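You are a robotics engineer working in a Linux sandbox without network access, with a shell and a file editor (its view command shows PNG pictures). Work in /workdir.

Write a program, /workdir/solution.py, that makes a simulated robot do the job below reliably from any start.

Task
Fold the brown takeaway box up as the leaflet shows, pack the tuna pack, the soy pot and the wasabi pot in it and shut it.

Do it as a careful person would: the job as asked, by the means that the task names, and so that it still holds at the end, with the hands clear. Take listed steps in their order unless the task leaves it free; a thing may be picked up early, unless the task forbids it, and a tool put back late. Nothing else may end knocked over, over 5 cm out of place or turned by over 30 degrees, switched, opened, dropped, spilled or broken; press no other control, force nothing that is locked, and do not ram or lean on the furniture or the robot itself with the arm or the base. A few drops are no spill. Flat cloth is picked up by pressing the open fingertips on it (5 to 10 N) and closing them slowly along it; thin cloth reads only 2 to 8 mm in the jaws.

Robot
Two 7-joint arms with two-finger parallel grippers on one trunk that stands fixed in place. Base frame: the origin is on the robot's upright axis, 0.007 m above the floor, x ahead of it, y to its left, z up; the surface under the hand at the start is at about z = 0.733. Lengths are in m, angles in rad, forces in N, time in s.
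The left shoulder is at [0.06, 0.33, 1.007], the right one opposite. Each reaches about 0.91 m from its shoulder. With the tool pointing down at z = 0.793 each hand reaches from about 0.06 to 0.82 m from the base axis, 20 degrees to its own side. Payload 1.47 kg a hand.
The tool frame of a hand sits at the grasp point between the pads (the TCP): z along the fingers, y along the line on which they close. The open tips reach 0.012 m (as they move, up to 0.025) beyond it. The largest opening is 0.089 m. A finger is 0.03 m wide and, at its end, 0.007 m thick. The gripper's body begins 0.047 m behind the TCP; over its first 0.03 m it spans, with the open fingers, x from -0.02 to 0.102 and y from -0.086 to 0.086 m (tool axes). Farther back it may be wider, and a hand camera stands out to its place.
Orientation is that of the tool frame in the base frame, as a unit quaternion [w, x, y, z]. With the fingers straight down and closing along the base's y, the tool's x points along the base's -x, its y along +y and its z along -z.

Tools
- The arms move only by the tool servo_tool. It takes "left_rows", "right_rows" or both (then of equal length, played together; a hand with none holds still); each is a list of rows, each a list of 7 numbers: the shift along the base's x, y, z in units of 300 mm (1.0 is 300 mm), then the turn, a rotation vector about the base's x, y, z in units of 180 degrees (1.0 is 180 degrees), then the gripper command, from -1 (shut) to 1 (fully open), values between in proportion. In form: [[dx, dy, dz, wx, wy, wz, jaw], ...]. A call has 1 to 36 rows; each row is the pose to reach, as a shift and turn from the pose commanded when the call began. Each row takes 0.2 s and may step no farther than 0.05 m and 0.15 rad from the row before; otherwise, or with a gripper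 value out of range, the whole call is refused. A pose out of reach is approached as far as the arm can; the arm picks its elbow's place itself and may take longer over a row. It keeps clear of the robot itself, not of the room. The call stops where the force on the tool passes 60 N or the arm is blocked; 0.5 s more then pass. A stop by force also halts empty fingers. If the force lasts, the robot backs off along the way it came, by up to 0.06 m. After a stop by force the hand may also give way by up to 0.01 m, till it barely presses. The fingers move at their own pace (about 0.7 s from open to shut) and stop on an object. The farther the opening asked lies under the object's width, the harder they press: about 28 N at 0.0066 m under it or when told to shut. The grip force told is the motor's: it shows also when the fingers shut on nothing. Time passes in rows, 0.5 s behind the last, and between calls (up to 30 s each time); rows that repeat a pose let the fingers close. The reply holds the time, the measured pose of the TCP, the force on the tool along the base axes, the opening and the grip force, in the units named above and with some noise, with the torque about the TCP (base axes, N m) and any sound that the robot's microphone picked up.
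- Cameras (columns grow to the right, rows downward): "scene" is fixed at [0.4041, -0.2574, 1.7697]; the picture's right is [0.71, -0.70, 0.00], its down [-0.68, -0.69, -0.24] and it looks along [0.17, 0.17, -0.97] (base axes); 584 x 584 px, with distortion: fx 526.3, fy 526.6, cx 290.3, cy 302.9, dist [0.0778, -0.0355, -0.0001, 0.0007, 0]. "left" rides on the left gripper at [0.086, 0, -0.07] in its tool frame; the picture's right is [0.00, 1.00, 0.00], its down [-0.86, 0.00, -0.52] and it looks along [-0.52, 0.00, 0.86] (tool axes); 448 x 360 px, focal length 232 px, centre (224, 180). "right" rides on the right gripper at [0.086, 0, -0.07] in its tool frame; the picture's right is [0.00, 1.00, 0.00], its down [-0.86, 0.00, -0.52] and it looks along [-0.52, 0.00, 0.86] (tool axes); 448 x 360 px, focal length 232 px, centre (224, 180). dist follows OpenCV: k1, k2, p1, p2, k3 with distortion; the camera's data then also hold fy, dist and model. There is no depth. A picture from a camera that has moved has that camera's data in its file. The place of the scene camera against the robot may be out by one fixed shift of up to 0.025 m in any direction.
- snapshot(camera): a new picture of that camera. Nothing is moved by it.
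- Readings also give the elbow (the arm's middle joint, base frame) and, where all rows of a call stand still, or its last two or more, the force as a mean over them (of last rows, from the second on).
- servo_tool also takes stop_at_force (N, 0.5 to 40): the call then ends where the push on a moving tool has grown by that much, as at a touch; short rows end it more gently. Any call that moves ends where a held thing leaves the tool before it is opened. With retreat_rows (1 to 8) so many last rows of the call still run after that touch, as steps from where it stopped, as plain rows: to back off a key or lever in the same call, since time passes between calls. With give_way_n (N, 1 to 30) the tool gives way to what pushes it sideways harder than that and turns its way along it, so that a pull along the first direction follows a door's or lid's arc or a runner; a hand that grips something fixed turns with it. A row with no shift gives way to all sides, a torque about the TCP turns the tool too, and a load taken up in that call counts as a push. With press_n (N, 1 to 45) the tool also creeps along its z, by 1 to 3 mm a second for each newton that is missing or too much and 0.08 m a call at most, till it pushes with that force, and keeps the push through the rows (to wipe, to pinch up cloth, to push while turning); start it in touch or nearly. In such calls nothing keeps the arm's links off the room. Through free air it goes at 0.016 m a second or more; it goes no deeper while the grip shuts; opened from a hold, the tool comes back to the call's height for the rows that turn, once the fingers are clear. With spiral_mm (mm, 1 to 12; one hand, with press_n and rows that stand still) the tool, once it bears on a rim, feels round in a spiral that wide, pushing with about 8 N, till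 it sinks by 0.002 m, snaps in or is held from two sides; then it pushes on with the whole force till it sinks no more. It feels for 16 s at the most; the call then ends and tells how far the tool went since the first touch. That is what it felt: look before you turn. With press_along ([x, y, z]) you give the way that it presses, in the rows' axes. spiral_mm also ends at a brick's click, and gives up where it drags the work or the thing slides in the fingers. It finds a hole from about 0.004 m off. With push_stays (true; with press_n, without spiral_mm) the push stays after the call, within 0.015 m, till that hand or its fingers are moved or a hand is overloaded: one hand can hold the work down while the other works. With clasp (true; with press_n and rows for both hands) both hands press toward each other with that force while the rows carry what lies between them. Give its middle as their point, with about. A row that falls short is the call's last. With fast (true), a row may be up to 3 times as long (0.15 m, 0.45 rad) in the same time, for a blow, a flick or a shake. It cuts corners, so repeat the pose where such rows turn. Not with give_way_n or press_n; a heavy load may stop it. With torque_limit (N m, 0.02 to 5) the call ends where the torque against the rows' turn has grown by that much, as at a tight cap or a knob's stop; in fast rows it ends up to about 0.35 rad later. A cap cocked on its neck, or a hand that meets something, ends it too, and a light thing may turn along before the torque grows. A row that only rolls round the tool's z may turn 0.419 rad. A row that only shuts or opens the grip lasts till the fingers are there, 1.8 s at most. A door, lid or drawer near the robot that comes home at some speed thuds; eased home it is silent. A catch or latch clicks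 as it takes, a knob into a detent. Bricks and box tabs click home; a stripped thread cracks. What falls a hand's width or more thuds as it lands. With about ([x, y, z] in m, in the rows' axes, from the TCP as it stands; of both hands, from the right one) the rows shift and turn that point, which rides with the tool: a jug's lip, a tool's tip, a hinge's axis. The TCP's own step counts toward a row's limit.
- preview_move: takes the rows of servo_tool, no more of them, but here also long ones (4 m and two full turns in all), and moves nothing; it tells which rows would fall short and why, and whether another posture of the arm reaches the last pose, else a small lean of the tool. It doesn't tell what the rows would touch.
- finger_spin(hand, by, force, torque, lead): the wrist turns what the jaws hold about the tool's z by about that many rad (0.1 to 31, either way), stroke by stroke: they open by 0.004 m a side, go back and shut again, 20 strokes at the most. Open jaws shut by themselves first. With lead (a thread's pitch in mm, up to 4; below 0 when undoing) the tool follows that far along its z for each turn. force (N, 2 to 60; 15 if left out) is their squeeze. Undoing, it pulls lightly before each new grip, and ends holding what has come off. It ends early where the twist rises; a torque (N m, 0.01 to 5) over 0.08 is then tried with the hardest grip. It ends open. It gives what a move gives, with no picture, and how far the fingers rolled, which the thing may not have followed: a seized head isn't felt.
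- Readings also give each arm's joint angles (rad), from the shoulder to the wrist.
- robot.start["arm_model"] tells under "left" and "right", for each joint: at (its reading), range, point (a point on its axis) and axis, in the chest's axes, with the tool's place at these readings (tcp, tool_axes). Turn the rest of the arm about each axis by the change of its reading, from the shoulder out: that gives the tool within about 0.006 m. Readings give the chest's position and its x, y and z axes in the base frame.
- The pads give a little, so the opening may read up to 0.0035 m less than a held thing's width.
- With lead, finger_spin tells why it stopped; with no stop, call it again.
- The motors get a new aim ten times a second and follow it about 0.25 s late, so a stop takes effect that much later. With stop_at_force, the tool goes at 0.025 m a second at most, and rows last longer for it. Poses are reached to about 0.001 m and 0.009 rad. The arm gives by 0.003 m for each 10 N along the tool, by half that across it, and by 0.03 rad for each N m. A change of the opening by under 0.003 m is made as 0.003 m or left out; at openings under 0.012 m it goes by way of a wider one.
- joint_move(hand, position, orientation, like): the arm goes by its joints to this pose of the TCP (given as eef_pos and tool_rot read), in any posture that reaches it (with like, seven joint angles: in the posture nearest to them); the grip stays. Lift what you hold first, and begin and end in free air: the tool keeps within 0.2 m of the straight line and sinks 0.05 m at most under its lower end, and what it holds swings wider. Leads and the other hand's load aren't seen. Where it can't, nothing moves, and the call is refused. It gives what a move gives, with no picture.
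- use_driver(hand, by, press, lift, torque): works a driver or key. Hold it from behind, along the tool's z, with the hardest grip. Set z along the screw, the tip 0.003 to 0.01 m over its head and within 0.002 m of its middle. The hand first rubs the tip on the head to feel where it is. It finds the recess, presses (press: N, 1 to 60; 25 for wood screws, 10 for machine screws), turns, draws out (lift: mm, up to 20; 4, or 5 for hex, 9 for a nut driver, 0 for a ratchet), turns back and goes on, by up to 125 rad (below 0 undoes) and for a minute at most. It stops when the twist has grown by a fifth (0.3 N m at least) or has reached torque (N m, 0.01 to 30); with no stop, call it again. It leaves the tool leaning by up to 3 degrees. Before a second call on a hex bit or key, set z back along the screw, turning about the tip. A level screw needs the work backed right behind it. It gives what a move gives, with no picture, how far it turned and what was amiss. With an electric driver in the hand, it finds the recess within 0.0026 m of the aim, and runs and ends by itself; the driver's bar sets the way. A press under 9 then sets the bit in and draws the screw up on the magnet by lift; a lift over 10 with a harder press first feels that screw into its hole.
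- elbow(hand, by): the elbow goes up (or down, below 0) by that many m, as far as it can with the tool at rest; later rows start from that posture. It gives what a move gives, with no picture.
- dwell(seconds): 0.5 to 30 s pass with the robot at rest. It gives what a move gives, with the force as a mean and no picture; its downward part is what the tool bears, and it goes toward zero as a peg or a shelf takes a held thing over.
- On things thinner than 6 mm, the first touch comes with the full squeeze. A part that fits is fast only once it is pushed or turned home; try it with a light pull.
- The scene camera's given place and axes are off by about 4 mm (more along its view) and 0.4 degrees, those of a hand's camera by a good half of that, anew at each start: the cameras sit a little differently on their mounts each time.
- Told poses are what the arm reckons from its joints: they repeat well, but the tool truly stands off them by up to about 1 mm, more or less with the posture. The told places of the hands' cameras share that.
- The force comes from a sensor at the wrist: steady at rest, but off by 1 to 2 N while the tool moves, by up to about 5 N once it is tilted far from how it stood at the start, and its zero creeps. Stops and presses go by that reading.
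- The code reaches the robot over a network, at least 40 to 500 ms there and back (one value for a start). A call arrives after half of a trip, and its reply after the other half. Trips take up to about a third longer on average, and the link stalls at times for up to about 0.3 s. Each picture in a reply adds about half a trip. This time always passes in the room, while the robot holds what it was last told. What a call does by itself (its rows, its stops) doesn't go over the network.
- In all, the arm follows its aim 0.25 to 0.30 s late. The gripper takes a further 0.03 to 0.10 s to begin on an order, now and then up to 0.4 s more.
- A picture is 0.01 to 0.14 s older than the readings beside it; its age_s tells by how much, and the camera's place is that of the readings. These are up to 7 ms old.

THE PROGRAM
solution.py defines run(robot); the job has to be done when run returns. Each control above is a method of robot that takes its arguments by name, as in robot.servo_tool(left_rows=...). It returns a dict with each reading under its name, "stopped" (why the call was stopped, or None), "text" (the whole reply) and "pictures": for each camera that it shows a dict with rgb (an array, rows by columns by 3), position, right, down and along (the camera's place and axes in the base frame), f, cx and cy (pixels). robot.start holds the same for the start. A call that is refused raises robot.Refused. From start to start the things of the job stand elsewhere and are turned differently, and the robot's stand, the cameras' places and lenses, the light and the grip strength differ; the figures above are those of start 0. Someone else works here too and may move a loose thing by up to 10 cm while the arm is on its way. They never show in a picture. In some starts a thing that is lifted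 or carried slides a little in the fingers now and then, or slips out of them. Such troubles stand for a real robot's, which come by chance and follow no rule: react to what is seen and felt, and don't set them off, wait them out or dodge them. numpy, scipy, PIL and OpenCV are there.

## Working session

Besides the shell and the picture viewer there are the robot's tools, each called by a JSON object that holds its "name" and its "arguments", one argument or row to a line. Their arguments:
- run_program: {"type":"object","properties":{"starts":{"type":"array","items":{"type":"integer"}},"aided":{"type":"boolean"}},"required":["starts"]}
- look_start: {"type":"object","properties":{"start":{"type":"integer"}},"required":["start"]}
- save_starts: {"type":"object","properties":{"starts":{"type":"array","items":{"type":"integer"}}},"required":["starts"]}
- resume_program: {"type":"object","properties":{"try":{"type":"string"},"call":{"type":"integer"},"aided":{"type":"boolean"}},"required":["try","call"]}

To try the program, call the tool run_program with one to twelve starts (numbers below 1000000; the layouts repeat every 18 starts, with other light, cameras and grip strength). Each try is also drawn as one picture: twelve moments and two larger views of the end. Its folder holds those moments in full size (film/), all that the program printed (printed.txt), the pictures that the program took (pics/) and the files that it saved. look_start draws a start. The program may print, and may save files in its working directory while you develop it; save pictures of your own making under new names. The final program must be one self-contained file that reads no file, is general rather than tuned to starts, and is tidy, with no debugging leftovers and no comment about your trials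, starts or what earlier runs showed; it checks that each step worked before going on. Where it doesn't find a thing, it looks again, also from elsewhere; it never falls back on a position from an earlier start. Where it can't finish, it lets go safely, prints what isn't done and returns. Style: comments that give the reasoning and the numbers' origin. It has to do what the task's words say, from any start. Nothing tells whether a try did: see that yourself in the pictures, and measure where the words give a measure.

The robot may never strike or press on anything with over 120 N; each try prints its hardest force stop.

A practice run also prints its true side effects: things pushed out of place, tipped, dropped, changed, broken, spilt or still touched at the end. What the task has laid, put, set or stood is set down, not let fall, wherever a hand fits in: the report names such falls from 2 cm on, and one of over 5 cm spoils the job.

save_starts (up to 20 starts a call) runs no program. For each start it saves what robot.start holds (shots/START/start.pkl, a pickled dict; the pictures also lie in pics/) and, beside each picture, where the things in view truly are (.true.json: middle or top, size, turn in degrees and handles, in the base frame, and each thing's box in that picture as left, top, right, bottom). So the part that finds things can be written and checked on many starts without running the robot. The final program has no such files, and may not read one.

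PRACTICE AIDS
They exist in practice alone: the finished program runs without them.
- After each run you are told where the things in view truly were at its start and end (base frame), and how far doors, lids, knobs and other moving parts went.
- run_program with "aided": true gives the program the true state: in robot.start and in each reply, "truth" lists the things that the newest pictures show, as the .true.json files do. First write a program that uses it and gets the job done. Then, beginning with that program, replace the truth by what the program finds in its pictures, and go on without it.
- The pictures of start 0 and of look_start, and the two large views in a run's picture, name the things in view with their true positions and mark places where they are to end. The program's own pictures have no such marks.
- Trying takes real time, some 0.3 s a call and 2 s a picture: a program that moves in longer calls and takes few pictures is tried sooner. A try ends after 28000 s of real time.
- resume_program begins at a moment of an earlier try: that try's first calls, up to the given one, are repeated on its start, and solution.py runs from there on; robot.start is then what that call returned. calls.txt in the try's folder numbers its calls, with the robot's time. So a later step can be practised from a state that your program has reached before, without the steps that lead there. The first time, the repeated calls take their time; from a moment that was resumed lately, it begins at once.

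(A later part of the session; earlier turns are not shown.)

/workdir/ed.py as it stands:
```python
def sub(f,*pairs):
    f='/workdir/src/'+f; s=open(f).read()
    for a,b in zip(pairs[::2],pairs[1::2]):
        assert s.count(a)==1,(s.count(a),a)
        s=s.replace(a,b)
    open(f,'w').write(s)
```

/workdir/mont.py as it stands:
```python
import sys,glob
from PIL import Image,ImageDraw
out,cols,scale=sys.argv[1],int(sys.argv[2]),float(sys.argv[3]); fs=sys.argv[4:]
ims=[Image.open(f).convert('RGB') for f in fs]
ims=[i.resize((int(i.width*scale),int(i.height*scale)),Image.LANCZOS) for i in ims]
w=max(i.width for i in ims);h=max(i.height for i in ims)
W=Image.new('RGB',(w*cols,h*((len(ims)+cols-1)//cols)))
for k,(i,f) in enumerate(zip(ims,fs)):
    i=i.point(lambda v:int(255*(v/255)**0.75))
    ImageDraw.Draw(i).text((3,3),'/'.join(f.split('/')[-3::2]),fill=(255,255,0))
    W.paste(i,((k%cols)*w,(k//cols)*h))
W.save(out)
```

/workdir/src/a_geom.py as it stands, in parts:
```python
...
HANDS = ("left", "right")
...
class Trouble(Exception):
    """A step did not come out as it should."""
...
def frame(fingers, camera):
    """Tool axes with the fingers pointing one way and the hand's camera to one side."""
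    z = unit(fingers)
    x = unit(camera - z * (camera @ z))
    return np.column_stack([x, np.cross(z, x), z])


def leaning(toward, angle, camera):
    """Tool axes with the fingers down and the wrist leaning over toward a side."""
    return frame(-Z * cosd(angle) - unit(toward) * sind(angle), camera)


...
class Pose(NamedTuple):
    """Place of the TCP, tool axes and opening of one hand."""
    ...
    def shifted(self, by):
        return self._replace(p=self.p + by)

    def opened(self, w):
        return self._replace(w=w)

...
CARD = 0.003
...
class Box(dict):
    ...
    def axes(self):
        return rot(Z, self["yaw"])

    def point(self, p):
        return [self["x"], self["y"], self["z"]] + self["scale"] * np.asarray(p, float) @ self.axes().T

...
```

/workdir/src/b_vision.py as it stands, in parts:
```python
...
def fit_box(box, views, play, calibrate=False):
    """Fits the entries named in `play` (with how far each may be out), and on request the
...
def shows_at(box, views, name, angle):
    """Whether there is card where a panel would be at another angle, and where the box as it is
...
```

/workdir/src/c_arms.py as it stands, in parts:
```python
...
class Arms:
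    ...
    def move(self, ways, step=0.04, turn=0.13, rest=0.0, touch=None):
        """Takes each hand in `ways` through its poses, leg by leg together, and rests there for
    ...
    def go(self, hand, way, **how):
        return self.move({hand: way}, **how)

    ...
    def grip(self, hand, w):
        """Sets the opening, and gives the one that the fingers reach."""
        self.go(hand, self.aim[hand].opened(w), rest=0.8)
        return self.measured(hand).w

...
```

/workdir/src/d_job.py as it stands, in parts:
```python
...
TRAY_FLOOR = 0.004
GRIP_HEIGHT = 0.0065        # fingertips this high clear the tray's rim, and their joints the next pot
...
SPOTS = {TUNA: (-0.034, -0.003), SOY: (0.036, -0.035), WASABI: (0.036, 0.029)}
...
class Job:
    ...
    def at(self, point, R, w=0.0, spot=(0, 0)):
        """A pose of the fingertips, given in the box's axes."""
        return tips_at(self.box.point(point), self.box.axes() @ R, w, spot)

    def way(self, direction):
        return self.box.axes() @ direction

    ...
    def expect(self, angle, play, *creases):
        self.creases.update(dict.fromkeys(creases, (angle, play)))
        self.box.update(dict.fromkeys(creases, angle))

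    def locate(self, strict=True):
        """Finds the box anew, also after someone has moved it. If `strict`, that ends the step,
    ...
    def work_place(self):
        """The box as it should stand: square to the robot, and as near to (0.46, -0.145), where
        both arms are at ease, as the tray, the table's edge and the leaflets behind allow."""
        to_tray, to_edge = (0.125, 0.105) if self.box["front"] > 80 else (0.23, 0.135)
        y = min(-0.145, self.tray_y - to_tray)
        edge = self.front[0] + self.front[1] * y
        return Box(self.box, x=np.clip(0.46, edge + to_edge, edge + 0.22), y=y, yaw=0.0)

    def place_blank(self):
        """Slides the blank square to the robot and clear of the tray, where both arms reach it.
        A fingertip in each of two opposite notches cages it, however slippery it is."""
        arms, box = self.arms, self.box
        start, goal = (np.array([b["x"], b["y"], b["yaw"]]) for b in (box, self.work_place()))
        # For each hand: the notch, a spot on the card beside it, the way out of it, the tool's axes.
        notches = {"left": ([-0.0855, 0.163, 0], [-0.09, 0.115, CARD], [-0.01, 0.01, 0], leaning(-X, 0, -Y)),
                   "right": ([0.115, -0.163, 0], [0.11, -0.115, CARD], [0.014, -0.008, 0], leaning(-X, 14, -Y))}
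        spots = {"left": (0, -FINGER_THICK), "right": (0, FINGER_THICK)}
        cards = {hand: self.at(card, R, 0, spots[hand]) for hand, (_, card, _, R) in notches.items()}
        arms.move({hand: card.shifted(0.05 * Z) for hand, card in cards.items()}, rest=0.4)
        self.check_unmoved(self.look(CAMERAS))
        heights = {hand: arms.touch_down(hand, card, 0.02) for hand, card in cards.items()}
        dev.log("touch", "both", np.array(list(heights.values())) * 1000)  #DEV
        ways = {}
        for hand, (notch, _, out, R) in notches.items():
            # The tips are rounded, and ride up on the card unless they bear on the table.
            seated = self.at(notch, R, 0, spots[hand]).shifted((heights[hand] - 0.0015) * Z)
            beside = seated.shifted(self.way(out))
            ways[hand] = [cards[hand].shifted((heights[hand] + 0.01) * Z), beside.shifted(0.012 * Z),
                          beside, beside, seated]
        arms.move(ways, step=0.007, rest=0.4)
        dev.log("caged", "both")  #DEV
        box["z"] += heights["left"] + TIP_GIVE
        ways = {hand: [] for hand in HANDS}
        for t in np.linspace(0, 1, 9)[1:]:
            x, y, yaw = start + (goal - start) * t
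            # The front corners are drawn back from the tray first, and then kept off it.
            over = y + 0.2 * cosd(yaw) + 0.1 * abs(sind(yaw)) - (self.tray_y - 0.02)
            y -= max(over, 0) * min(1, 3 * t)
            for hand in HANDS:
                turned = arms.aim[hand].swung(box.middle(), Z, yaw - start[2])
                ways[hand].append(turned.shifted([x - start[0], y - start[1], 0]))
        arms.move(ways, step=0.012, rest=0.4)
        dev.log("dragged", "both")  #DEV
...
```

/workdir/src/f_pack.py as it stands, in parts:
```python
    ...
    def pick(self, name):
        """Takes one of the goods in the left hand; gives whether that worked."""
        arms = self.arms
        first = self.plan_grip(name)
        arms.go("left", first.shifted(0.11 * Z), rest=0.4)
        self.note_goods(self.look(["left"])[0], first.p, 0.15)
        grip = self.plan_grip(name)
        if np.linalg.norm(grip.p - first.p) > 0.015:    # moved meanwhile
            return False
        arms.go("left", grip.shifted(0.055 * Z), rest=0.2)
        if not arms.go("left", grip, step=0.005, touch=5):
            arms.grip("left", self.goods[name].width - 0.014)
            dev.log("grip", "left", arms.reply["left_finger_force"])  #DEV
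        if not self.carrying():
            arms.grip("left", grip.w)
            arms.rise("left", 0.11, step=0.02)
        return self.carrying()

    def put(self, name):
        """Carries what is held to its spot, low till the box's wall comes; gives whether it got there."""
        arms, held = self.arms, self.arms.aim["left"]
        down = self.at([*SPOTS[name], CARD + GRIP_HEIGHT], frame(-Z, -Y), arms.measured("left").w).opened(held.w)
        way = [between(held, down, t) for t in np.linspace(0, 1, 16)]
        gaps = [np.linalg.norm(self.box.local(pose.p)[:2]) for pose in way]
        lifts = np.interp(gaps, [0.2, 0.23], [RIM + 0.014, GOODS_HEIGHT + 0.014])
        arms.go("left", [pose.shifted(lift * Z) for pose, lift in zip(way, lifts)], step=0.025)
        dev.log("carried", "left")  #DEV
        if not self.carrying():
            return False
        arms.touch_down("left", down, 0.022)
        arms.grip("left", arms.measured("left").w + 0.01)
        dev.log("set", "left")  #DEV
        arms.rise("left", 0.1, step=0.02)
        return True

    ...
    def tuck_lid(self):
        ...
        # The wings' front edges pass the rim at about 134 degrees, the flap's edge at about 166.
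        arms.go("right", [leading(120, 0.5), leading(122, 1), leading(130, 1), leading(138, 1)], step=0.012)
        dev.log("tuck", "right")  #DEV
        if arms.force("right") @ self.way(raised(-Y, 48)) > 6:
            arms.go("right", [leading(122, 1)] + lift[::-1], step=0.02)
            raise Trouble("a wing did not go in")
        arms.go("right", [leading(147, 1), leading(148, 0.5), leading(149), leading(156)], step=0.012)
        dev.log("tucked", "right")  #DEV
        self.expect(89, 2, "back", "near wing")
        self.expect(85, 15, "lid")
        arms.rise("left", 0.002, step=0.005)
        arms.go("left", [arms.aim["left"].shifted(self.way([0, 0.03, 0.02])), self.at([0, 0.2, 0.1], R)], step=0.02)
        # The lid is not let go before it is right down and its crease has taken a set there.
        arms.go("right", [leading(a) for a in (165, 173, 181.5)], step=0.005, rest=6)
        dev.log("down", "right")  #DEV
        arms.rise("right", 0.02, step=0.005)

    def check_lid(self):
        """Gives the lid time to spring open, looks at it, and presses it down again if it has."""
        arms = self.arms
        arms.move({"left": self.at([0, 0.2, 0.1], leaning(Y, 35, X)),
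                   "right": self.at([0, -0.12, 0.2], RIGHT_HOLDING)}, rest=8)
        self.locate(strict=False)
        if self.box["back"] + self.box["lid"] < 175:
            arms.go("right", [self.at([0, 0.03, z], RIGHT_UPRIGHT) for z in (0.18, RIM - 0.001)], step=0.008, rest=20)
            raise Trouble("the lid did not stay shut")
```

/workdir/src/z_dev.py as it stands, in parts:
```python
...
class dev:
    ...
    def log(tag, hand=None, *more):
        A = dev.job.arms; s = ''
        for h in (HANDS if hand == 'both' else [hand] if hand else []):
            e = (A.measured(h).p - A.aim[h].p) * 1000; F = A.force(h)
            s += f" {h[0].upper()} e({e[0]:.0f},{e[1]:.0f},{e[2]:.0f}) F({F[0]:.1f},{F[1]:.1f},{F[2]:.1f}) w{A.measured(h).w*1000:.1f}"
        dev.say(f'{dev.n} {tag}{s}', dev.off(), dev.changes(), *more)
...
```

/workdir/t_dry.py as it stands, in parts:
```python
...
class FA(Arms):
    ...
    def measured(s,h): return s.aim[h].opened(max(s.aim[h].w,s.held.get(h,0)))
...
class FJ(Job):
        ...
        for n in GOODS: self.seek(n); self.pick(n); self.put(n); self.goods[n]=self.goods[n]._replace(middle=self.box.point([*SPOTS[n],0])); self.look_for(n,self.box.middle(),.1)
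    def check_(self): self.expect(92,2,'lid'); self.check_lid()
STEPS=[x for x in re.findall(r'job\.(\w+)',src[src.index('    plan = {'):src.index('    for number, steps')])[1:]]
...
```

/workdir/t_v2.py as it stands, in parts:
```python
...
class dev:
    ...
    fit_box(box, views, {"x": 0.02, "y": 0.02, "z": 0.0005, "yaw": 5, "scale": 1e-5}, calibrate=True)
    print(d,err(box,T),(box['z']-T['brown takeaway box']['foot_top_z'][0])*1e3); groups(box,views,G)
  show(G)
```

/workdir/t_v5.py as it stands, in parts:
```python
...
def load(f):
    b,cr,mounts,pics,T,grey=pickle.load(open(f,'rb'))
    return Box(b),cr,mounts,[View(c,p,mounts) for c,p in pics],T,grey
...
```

```bash
cd /workdir && python3 - <<'E'
import pickle,numpy as np,glob
np.set_printoptions(precision=2,suppress=True,linewidth=200)
for s in (6,4,2,10,1,12,9):
    tr=pickle.load(open(f'runs/063_start{s}/trace.pkl','rb'))
    print(s)
    for n,r,a in tr:
        if 50<n<130 and r['right_eef_pos'][0]<0.35 and r['right_joint angles'][3]>2.75 and (s==6 or n<72): print('  ',n,np.array(r['right_eef_pos']),np.array(r['right_joint angles']),np.array(r['right_elbow']))
tr=pickle.load(open(f'runs/063_start10/trace.pkl','rb'))
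np.set_printoptions(precision=4)
for n,r,a in tr:
    if 303<n<318: print(n,np.array(r['left_eef_pos']),r['left_ft_force'],r['left_opening'])
E
ls runs/063_start10/pics | grep -E '^30[3-9]'; python3 mont.py v/a.png 3 1.0 runs/063_start9/pics/38[789]_*.png runs/063_start9/pics/390*.png runs/063_start10/pics/30[6-8]_left.png
```

```text
6
   57 [ 0.33 -0.34  0.86] [-0.32 -0.57  0.3   2.88  0.22  0.82  1.37] [-0.04 -0.28  1.28]
   58 [ 0.33 -0.34  0.86] [-0.32 -0.56  0.3   2.88  0.22  0.83  1.37] [-0.04 -0.28  1.28]
   59 [ 0.33 -0.34  0.86] [-0.32 -0.56  0.3   2.88  0.22  0.83  1.37] [-0.04 -0.28  1.28]
   60 [ 0.33 -0.34  0.86] [-0.32 -0.57  0.3   2.87  0.22  0.83  1.37] [-0.04 -0.28  1.28]
   61 [ 0.33 -0.34  0.86] [-0.32 -0.57  0.3   2.87  0.22  0.83  1.37] [-0.04 -0.28  1.28]
   62 [ 0.33 -0.34  0.86] [-0.32 -0.57  0.3   2.87  0.22  0.83  1.37] [-0.04 -0.28  1.28]
   66 [ 0.32 -0.2   0.78] [-0.1  -0.25  0.73  3.06  0.15  0.07  2.07] [ 0.03 -0.29  1.3 ]
   67 [ 0.33 -0.2   0.77] [-0.21 -0.2   0.72  3.05 -0.19  0.02  2.29] [ 0.05 -0.29  1.3 ]
   71 [ 0.33 -0.2   0.77] [-0.21 -0.2   0.72  3.05 -0.19  0.02  2.29] [ 0.05 -0.29  1.3 ]
   72 [ 0.31 -0.2   0.97] [ 0.33 -0.91  0.2   2.79  0.04  1.02  2.04] [-0.13 -0.38  1.23]
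   73 [ 0.31 -0.2   0.97] [ 0.33 -0.91  0.2   2.79  0.04  1.02  2.04] [-0.13 -0.38  1.23]
   78 [ 0.33 -0.34  0.86] [-0.19 -0.56  0.16  2.88  0.11  0.81  1.46] [-0.05 -0.3   1.28]
   79 [ 0.33 -0.34  0.86] [-0.19 -0.56  0.15  2.88  0.11  0.81  1.45] [-0.05 -0.3   1.28]
   80 [ 0.33 -0.34  0.86] [-0.19 -0.56  0.15  2.88  0.11  0.81  1.45] [-0.05 -0.3   1.28]
   81 [ 0.33 -0.34  0.86] [-0.19 -0.56  0.15  2.88  0.11  0.81  1.45] [-0.05 -0.3   1.28]
   82 [ 0.33 -0.34  0.86] [-0.19 -0.56  0.15  2.88  0.11  0.81  1.45] [-0.05 -0.3   1.28]
   83 [ 0.33 -0.34  0.86] [-0.19 -0.56  0.15  2.88  0.11  0.81  1.45] [-0.05 -0.3   1.28]
   87 [ 0.33 -0.21  0.78] [-0.1  -0.25  0.7   3.06  0.11  0.07  2.08] [ 0.03 -0.29  1.3 ]
   92 [ 0.34 -0.21  0.83] [ 0.18 -0.46  0.35  2.98  0.06  0.37  2.04] [-0.03 -0.33  1.29]
   93 [ 0.3  -0.21  0.77] [ 0.08 -0.29  0.52  3.13 -0.11  0.05  2.29] [ 0.02 -0.31  1.3 ]
   98 [ 0.34 -0.21  0.83] [ 0.35 -0.44  0.12  3.   -0.2   0.35  2.23] [-0.02 -0.35  1.29]
4
   59 [ 0.31 -0.45  0.86] [-1.22 -0.72  0.81  2.81  0.62  0.98  0.64] [ 0.04 -0.16  1.25]
   60 [ 0.31 -0.45  0.86] [-1.22 -0.72  0.82  2.8   0.62  0.98  0.64] [ 0.04 -0.16  1.25]
   61 [ 0.31 -0.45  0.86] [-1.22 -0.72  0.82  2.81  0.62  0.98  0.64] [ 0.04 -0.16  1.25]
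   62 [ 0.31 -0.45  0.86] [-1.21 -0.73  0.81  2.81  0.63  0.98  0.64] [ 0.04 -0.16  1.25]
   63 [ 0.31 -0.45  0.86] [-1.21 -0.73  0.81  2.81  0.63  0.98  0.64] [ 0.04 -0.16  1.25]
   64 [ 0.31 -0.45  0.86] [-1.21 -0.73  0.81  2.81  0.63  0.98  0.64] [ 0.04 -0.16  1.25]
   68 [ 0.31 -0.31  0.78] [ 0.76 -0.74 -1.17  3.12 -1.46  0.58  2.54] [-0.04 -0.49  1.24]
2
   57 [ 0.33 -0.36  0.87] [-2.5   0.77  2.34  2.82 -0.63  1.01  1.95] [-0.06 -0.47  1.24]
   58 [ 0.33 -0.36  0.87] [-2.5   0.77  2.34  2.82 -0.63  1.01  1.94] [-0.06 -0.47  1.24]
   59 [ 0.33 -0.36  0.87] [-2.5   0.77  2.34  2.82 -0.63  1.01  1.94] [-0.06 -0.47  1.24]
   60 [ 0.33 -0.36  0.87] [-2.5   0.77  2.34  2.82 -0.63  1.02  1.94] [-0.06 -0.47  1.24]
   61 [ 0.33 -0.36  0.87] [-2.5   0.77  2.34  2.82 -0.63  1.02  1.94] [-0.06 -0.47  1.24]
   62 [ 0.33 -0.36  0.87] [-2.5   0.77  2.34  2.82 -0.63  1.02  1.94] [-0.06 -0.47  1.24]
   66 [ 0.32 -0.22  0.79] [-2.44  0.3   2.64  3.02 -1.    0.24  2.74] [ 0.04 -0.38  1.3 ]
   71 [ 0.34 -0.22  0.84] [-2.3   0.59  2.58  2.96 -0.78  0.56  2.53] [-0.   -0.44  1.28]
10
   57 [ 0.33 -0.39  0.87] [-0.66 -0.6   0.47  2.83  0.34  0.89  1.1 ] [-0.03 -0.23  1.28]
   58 [ 0.33 -0.39  0.87] [-0.66 -0.6   0.47  2.83  0.34  0.89  1.1 ] [-0.02 -0.23  1.27]
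   59 [ 0.33 -0.39  0.87] [-0.66 -0.6   0.47  2.83  0.34  0.89  1.1 ] [-0.02 -0.23  1.27]
   60 [ 0.33 -0.39  0.87] [-0.66 -0.6   0.46  2.83  0.34  0.9   1.1 ] [-0.03 -0.23  1.27]
   61 [ 0.33 -0.39  0.87] [-0.66 -0.6   0.46  2.83  0.34  0.9   1.1 ] [-0.03 -0.23  1.27]
   62 [ 0.33 -0.39  0.87] [-0.66 -0.6   0.46  2.83  0.34  0.9   1.1 ] [-0.03 -0.23  1.27]
   66 [ 0.33 -0.25  0.79] [-0.   -0.37  0.53  3.12  0.42  0.13  1.69] [-0.  -0.3  1.3]
   71 [ 0.34 -0.25  0.85] [-0.04 -0.62  0.49  3.02  0.4   0.47  1.64] [-0.07 -0.3   1.27]
1
   55 [ 0.31 -0.3   0.87] [-0.43 -0.75  0.57  2.88  0.46  0.97  1.31] [-0.08 -0.24  1.25]
   56 [ 0.31 -0.3   0.87] [-0.43 -0.75  0.57  2.88  0.46  0.97  1.31] [-0.08 -0.24  1.25]
   57 [ 0.31 -0.3   0.87] [-0.43 -0.75  0.57  2.88  0.46  0.97  1.31] [-0.08 -0.24  1.25]
   58 [ 0.31 -0.3   0.87] [-0.43 -0.75  0.57  2.88  0.46  0.97  1.31] [-0.08 -0.24  1.25]
   59 [ 0.31 -0.3   0.87] [-0.43 -0.75  0.57  2.88  0.46  0.97  1.31] [-0.08 -0.24  1.25]
   60 [ 0.31 -0.3   0.87] [-0.43 -0.75  0.57  2.88  0.46  0.98  1.31] [-0.08 -0.24  1.25]
   64 [ 0.31 -0.16  0.79] [-0.   -0.33  0.83  3.01  0.29  0.18  2.13] [-0.   -0.29  1.3 ]
   69 [ 0.33 -0.16  0.85] [ 0.16 -0.53  0.58  2.94  0.25  0.46  2.07] [-0.05 -0.32  1.28]
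   70 [ 0.28 -0.16  0.78] [ 0.25 -0.35  0.58  3.09 -0.    0.18  2.4 ] [-0.01 -0.32  1.3 ]
   71 [ 0.34 -0.16  0.81] [ 0.17 -0.29  0.46  2.94 -0.11  0.25  2.31] [ 0.02 -0.31  1.3 ]
12
   57 [ 0.33 -0.3   0.87] [-0.25 -0.62  0.37  2.86  0.27  0.89  1.47] [-0.06 -0.28  1.27]
   58 [ 0.33 -0.31  0.87] [-0.25 -0.62  0.37  2.85  0.27  0.89  1.47] [-0.06 -0.28  1.27]
   59 [ 0.33 -0.31  0.87] [-0.25 -0.62  0.37  2.85  0.27  0.89  1.47] [-0.06 -0.28  1.27]
   60 [ 0.33 -0.3   0.87] [-0.25 -0.62  0.37  2.85  0.27  0.89  1.47] [-0.06 -0.28  1.27]
   61 [ 0.33 -0.3   0.87] [-0.25 -0.62  0.37  2.85  0.27  0.89  1.47] [-0.06 -0.28  1.27]
   62 [ 0.33 -0.3   0.87] [-0.25 -0.62  0.37  2.85  0.27  0.89  1.47] [-0.06 -0.28  1.27]
   66 [ 0.32 -0.16  0.79] [-0.18 -0.33  1.02  2.97  0.44  0.19  2.  ] [ 0.   -0.27  1.29]
   71 [ 0.34 -0.16  0.85] [ 0.05 -0.5   0.67  2.91  0.31  0.45  2.  ] [-0.04 -0.3   1.28]
9
   55 [ 0.33 -0.37  0.87] [-2.44  0.85  2.26  2.8  -0.71  1.08  1.98] [-0.07 -0.49  1.23]
   56 [ 0.33 -0.37  0.87] [-2.44  0.84  2.26  2.8  -0.71  1.09  1.98] [-0.06 -0.49  1.23]
   57 [ 0.33 -0.37  0.87] [-2.44  0.84  2.26  2.8  -0.71  1.09  1.98] [-0.06 -0.49  1.23]
   58 [ 0.33 -0.37  0.87] [-2.44  0.84  2.26  2.8  -0.71  1.09  1.98] [-0.06 -0.49  1.23]
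   59 [ 0.33 -0.37  0.87] [-2.44  0.85  2.27  2.8  -0.71  1.09  1.98] [-0.07 -0.49  1.23]
   60 [ 0.33 -0.37  0.87] [-2.44  0.85  2.27  2.8  -0.71  1.09  1.98] [-0.07 -0.49  1.23]
   64 [ 0.32 -0.23  0.79] [-2.35  0.38  2.51  3.03 -1.04  0.31  2.72] [ 0.03 -0.4   1.3 ]
   69 [ 0.34 -0.23  0.85] [-2.3   0.64  2.54  2.97 -0.79  0.61  2.52] [-0.01 -0.46  1.27]
   70 [ 0.3  -0.23  0.79] [-2.52  0.44  2.7   3.12 -0.98  0.28  2.71] [ 0.01 -0.4   1.29]
304 [0.4919 0.1593 0.9797] [0.2, -0.2, -0.5] 0.0
306 [0.4926 0.0699 0.8885] [0.1, -0.4, -0.5] 0.0597
308 [0.4894 0.0703 0.8331] [0.4, -0.2, -0.3] 0.0623
309 [0.4905 0.07   0.7827] [0.2, 0.2, 0.7] 0.0627
310 [0.49   0.0696 0.7828] [0.0, -0.1, 0.7] 0.0627
311 [0.4891 0.0696 0.8927] [0.4, -0.1, -0.4] 0.0623
312 [0.4891 0.1555 0.9797] [0.4, -0.2, -0.4] 0.0
314 [0.492  0.0686 0.8885] [0.1, -0.2, -0.4] 0.0619
316 [0.4891 0.0685 0.8333] [0.2, -0.4, -0.4] 0.0619
317 [0.4898 0.0681 0.7829] [0.0, 0.2, 0.3] 0.0619Traceback (most recent call last):
  File "/workdir/mont.py", line 4, in <module>
    ims=[Image.open(f).convert('RGB') for f in fs]
         ~~~~~~~~~~^^^
    fp = builtins.open(filename, "rb")
FileNotFoundError: [Errno 2] No such file or directory: 'runs/063_start9/pics/390*.png'
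```

View /workdir/v/a.png

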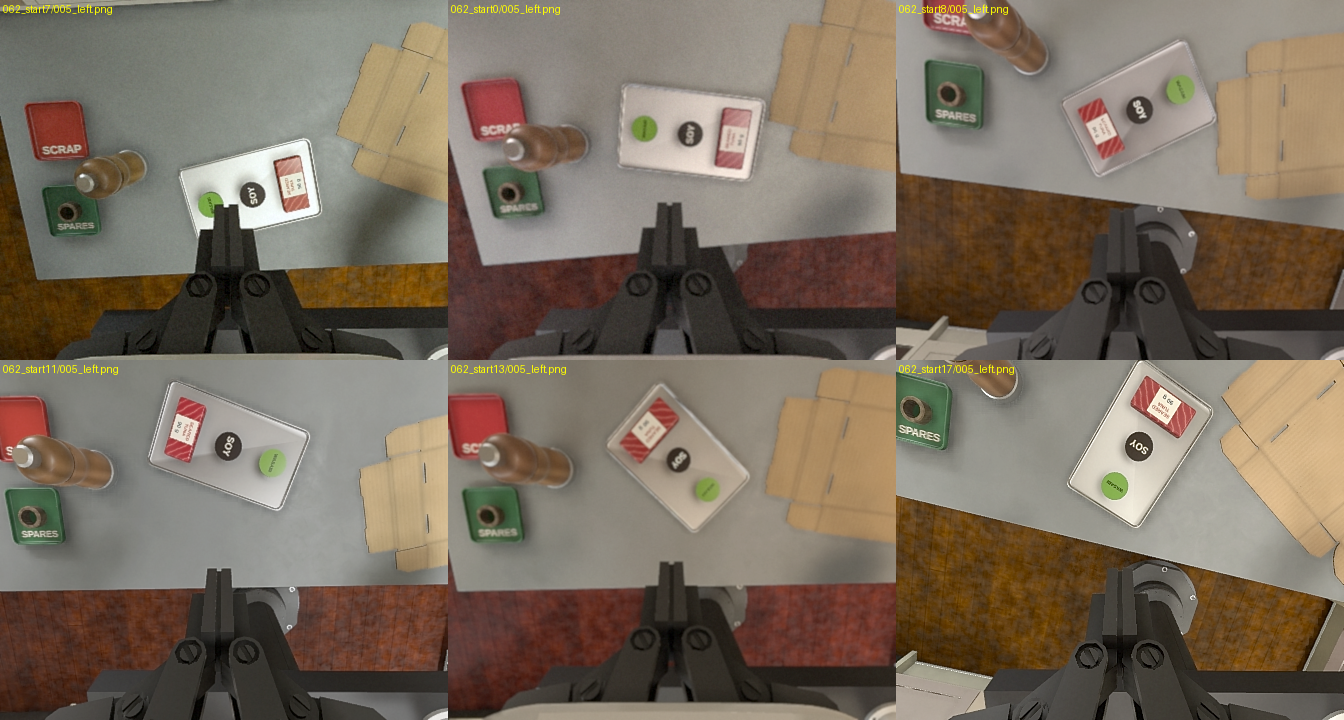

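```bash
cd /workdir && sed -n '307,311p' runs/063_start10/calls.txt | cut -c1-250; ls runs/063_start10/pics/*left.png | xargs -n1 basename | tr '\n' ' ' | cut -c250-520; echo; ls runs/063_start10/film; cat t_ov.py
```

```text
307 614.1 s snapshot
308 615.5 s servo_tool
309 618.8 s servo_tool
310 620.5 s servo_tool
311 622.3 s servo_tool
7_left.png 267_left.png 274_left.png 280_left.png 311_left.png 339_left.png 343_left.png 345_left.png 351_left.png 353_left.png 360_left.png 362_left.png 368_left.png 370_left.png 377_left.png 379_left.png 385_left.png 386_left.png 393_left.png 397_left.png 399_left.png 

00_0s.png
01_55s.png
02_101s.png
03_216s.png
04_307s.png
05_369s.png
06_486s.png
07_600s.png
08_742s.png
09_883s.png
10_937s.png
11_984s.png
from t_v2 import *
def pix(v,P):
    h,w=v.light.shape; g=np.float32(np.dstack(np.meshgrid(np.arange(w),np.arange(h))+(np.zeros((h,w)),))) if 0 else np.float32(np.dstack([*np.meshgrid(np.arange(w),np.arange(h)),np.zeros((h,w))]))
    return v.sample(g,P[None])[0][:,:2]
if __name__=='__main__':
  box,cr,mounts,views,T,_=load(sys.argv[1]); b=T['brown takeaway box']; box.update(x=b['centre'][0],y=b['centre'][1]); box.update({k:t['now'] for k,t in T.items() if k in PANELS and 'now' in t})
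  v=views[int(sys.argv[2])]; _,P,_,o,th=outline_in(v,box); u=pix(v,P+o*th[:,None]); u=u[np.isfinite(u[:,0])]
  lo=np.maximum(u.min(0)-10,0).astype(int); hi=(u.max(0)+10).astype(int); k=max(1,900//(hi[0]-lo[0])); ims=[]
  for im in (v.picture['rgb'][...,::-1],cv2.cvtColor(np.uint8(np.clip((v.warmth-grey_warmth(v))*300+40,0,255)),cv2.COLOR_GRAY2BGR)):
    im=cv2.resize(np.ascontiguousarray(im[lo[1]:hi[1],lo[0]:hi[0]]),None,fx=k,fy=k,interpolation=cv2.INTER_NEAREST)
    for p in u: cv2.circle(im,tuple(np.int32((p-lo+0.5)*k).tolist()),1,(0,255,0),-1)
    ims.append(im)
  cv2.imwrite('v/m.png',np.vstack(ims))
```

```bash
cd /workdir && python3 - <<'E'
from t_v2 import *
box,cr,m,V,T,_=load('runs/063_start9/look389.pkl')
for v in V: cv2.imwrite(f'v/n_{v.camera}.png',cv2.resize(v.picture['rgb'][...,::-1],(448,360)))
print({k:round(box[k],1) for k in ('back','lid','flap')})
E
python3 mont.py v/a.png 3 1.0 v/n_left.png v/n_right.png v/n_scene.png runs/063_start10/pics/{343,345}_left.png && echo ok
```

```text
{'back': 89, 'lid': 85, 'flap': 99}
ok
```

View /workdir/v/a.png

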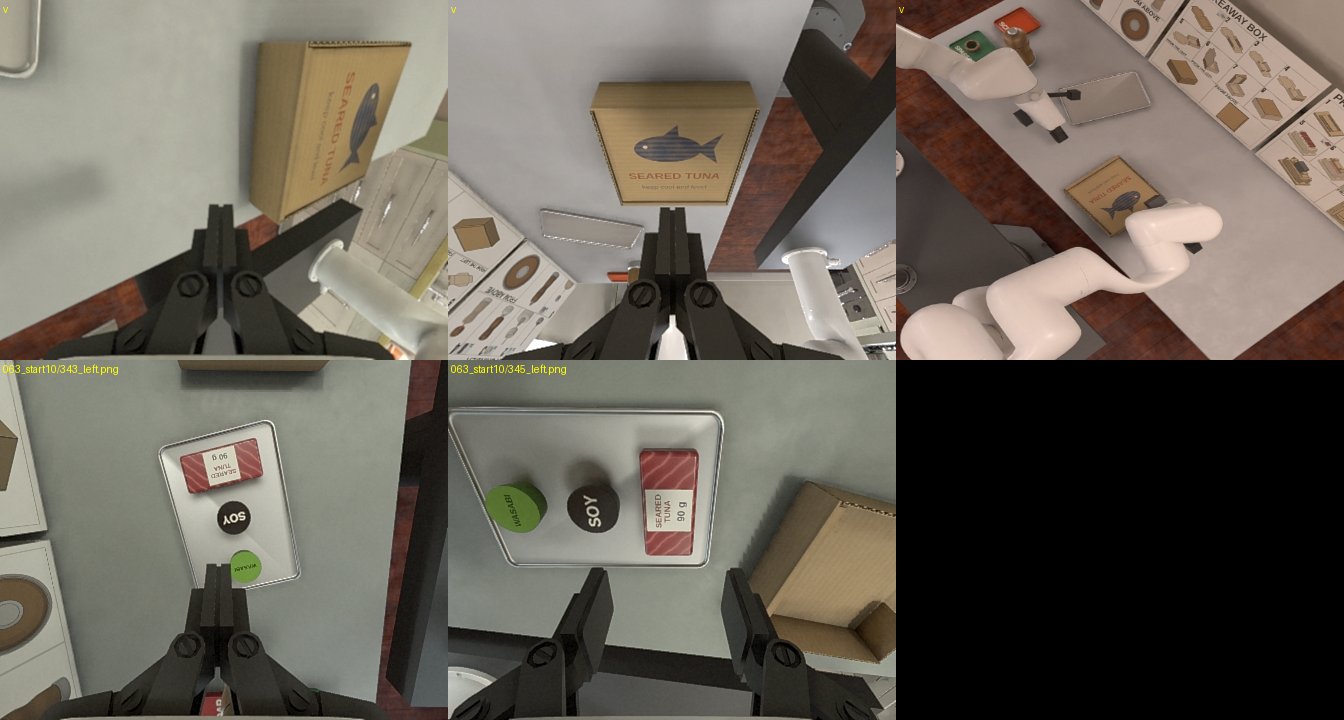

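```bash
cd /workdir && python3 - <<'E'
import pickle,glob,numpy as np
L=pickle.load(open('lay.pkl','rb'))
for s in (1,6,12):
    T=pickle.load(open(f'runs/063_start{s}/state_end.pkl','rb'))[3]
    print(s,L[s]['front'],[(k,t['centre'],t['size'],t.get('tilt'),t.get('foot_top_z')) for k,t in T.items() if 'leaf' in k])
from ed import sub
sub('d_job.py','''        """The box as it should stand: square to the robot, and as near to (0.46, -0.145), where
        both arms are at ease, as the tray, the table's edge and the leaflets behind allow."""
        to_tray, to_edge = (0.125, 0.105) if self.box["front"] > 80 else (0.23, 0.135)
''','''        """The box as it should stand: square to the robot, and as near to where both arms are at
        ease as the tray, the table's edge and the leaflets behind allow. The flat blank needs more
        room, also for the right arm to get between it and the trunk."""
        x, to_tray, to_edge = (0.465, 0.125, 0.105) if self.box["front"] > 80 else (0.5, 0.23, 0.135)
''','np.clip(0.46, edge + to_edge, edge + 0.22)','np.clip(x, edge + to_edge, edge + 0.27)',
'''[-0.01, 0.01, 0], leaning(-X, 0, -Y))''','''[-0.007, 0.004, 0], leaning(-X, 0, -Y))''',
'''        ways = {}
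        for hand, (notch, _, out, R) in notches.items():
            # The tips are rounded, and ride up on the card unless they bear on the table.
            seated = self.at(notch, R, 0, spots[hand]).shifted((heights[hand] - 0.0015) * Z)
            beside = seated.shifted(self.way(out))
            ways[hand] = [cards[hand].shifted((heights[hand] + 0.01) * Z), beside.shifted(0.012 * Z),
                          beside, beside, seated]
        arms.move(ways, step=0.007, rest=0.4)
        dev.log("caged", "both")  #DEV
''','''        ways = {}
        for hand, (notch, _, out, R) in notches.items():
            # The tips are rounded, and ride up on the card unless they bear on the table.
            seated = self.at(notch, R, 0, spots[hand]).shifted((heights[hand] - 0.0015) * Z)
            beside = seated.shifted(self.way(out))
            # Skimming over the card, they pass lower than the tray's rim and cannot land on it.
            ways[hand] = [cards[hand].shifted((heights[hand] + 0.0025) * Z)] * 3
            ways[hand] += [beside.shifted((CARD + 0.004) * Z)] * 2 + [beside] * 2 + [seated]
        arms.move(ways, step=0.007, rest=0.4)
        dev.log("caged", "both")  #DEV
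        if any(arms.measured(hand).p[2] > arms.aim[hand].p[2] + 0.0055 for hand in HANDS):
            raise Trouble("a finger did not get down into its notch")
''')
sub('f_pack.py','''        if not arms.go("left", grip, step=0.005, touch=5):
''','''        arms.go("left", grip, step=0.005, touch=5)
        # A finger's thicker part may meet the next pot on the last few mm; the tips are deep enough then.
        if arms.measured("left").p[2] < grip.p[2] + 0.008:
''','''        down = self.at([*SPOTS[name], CARD + GRIP_HEIGHT], frame(-Z, -Y), arms.measured("left").w).opened(held.w)
''','''        height = held.p[2] - self.box["z"] - TRAY_FLOOR + CARD
        down = Pose(self.box.point([*SPOTS[name], height]), self.box.axes() @ frame(-Z, -Y), held.w)
''','''        self.expect(89, 2, "back", "near wing")
        self.expect(85, 15, "lid")
''','''        self.expect(90, 1, "back", "near wing")
        self.expect(90, 5, "lid")
''','''        self.locate(strict=False)
        if self.box["back"] + self.box["lid"] < 175:
''','''        # From behind, a lid that is up by 5 degrees or more shows beyond the front wall.
        if shows_at(self.box, self.locate(strict=False)[1:2], "lid", 75):
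''')
E
cat > t_lid.py <<'E'
from t_v2 import *
dev.say=lambda *a:print(*a,end=' ')
for d in sorted(glob.glob('runs/063*')):
    if not glob.glob(d+'/state_check_lid.pkl'): continue
    n=pickle.load(open(d+'/state_check_lid.pkl','rb'))[0]; f=[f for f in sorted(glob.glob(d+'/look*.pkl')) if int(f[-7:-4])>n][0]
    box,cr,m,V,T,_=load(f); box.update(back=90,lid=90); fit_box(box,V,{'x':.02,'y':.02,'yaw':5,'lid':5,'back':1}); print(d,round(box['lid']),[shows_at(box,V[1:2],'lid',a) for a in (77,75,72)])
E
python3 t_lid.py; sed -i "s/def check_(self): self.expect(92,2,'lid'); self.check_lid()/def check_(self): pass/" t_dry.py; python3 t_dry.py 0.637 | grep -v "min 0.1[0-9]*$" 
```

```text
1 (np.float64(0.20800000000000007), np.float64(-0.029999999999999694)) [('press leaflet', [0.826, -0.391, 0.877], [0.42, 0.193, 0.265], 0, [0.744, 1.01]), ('box leaflet', [0.802, 0.043, 0.877], [0.42, 0.193, 0.265], 0, [0.744, 1.01]), ('grinder leaflet', [0.777, 0.478, 0.877], [0.42, 0.193, 0.265], 0, [0.744, 1.01])]
6 (np.float64(0.30800000000000016), np.float64(0.05000000000000038)) [('press leaflet', [0.864, -0.477, 0.865], [0.42, 0.193, 0.265], 0, [0.732, 0.998]), ('grinder leaflet', [0.907, 0.392, 0.865], [0.42, 0.193, 0.265], 0, [0.732, 0.998]), ('box leaflet', [0.885, -0.043, 0.865], [0.42, 0.193, 0.265], 0, [0.732, 0.998])]
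12 (np.float64(0.30800000000000016), np.float64(-0.1399999999999998)) [('grinder leaflet', [0.821, 0.591, 0.878], [0.42, 0.193, 0.265], 0, [0.745, 1.011]), ('box leaflet', [0.881, 0.16, 0.878], [0.42, 0.193, 0.265], 0, [0.745, 1.011])]
    shows lid 5 33     shows lid 4 36     shows lid 4 40 runs/063_start1 89 [np.False_, np.False_, np.False_]
    shows lid 1 37     shows lid 1 39     shows lid 1 43 runs/063_start11 90 [np.False_, np.False_, np.False_]
    shows lid 0 36     shows lid 0 40     shows lid 0 42 runs/063_start12 89 [np.False_, np.False_, np.False_]
    shows lid 0 36     shows lid 1 39     shows lid 1 41 runs/063_start13 90 [np.False_, np.False_, np.False_]
    shows lid 2 36     shows lid 2 38     shows lid 2 42 runs/063_start14 89 [np.False_, np.False_, np.False_]
    shows lid 0 36     shows lid 0 40     shows lid 0 42 runs/063_start2 89 [np.False_, np.False_, np.False_]
    shows lid 2 34     shows lid 4 34     shows lid 4 38 runs/063_start6 89 [np.False_, np.False_, np.False_]
    shows lid 6 32     shows lid 7 33     shows lid 10 34 runs/063_start8 89 [np.False_, np.False_, np.False_]
    shows lid 1 35     shows lid 2 36     shows lid 0 42 runs/063_start9 90 [np.False_, np.False_, np.False_]
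     right_sides l :8=-12
     right_sides l :8=+1 :9=-5 :10=-11
     goods_ l put:13=-10
     fold_far_side r bend:16=-4
     fold_front_ears l fold_ear:9=-10
     right_sides l :8=+6 :9=-1 :10=-6
     goods_ l put:8=-6 put:11=-8 put:13=-0
     fold_far_side r bend:16=+2 bend:18=-7
     right_sides l :8=-0 :9=-6
     goods_ l put:13=-8
     place_blank l :10=-6 :12=-8 :21=+8 :34=+2
```

```bash
cd /workdir && python3 - <<'E'
from ed import sub
sub('d_job.py','edge + 0.27)','edge + 0.255)')
E
./mk end
```

```text
(no output)
```

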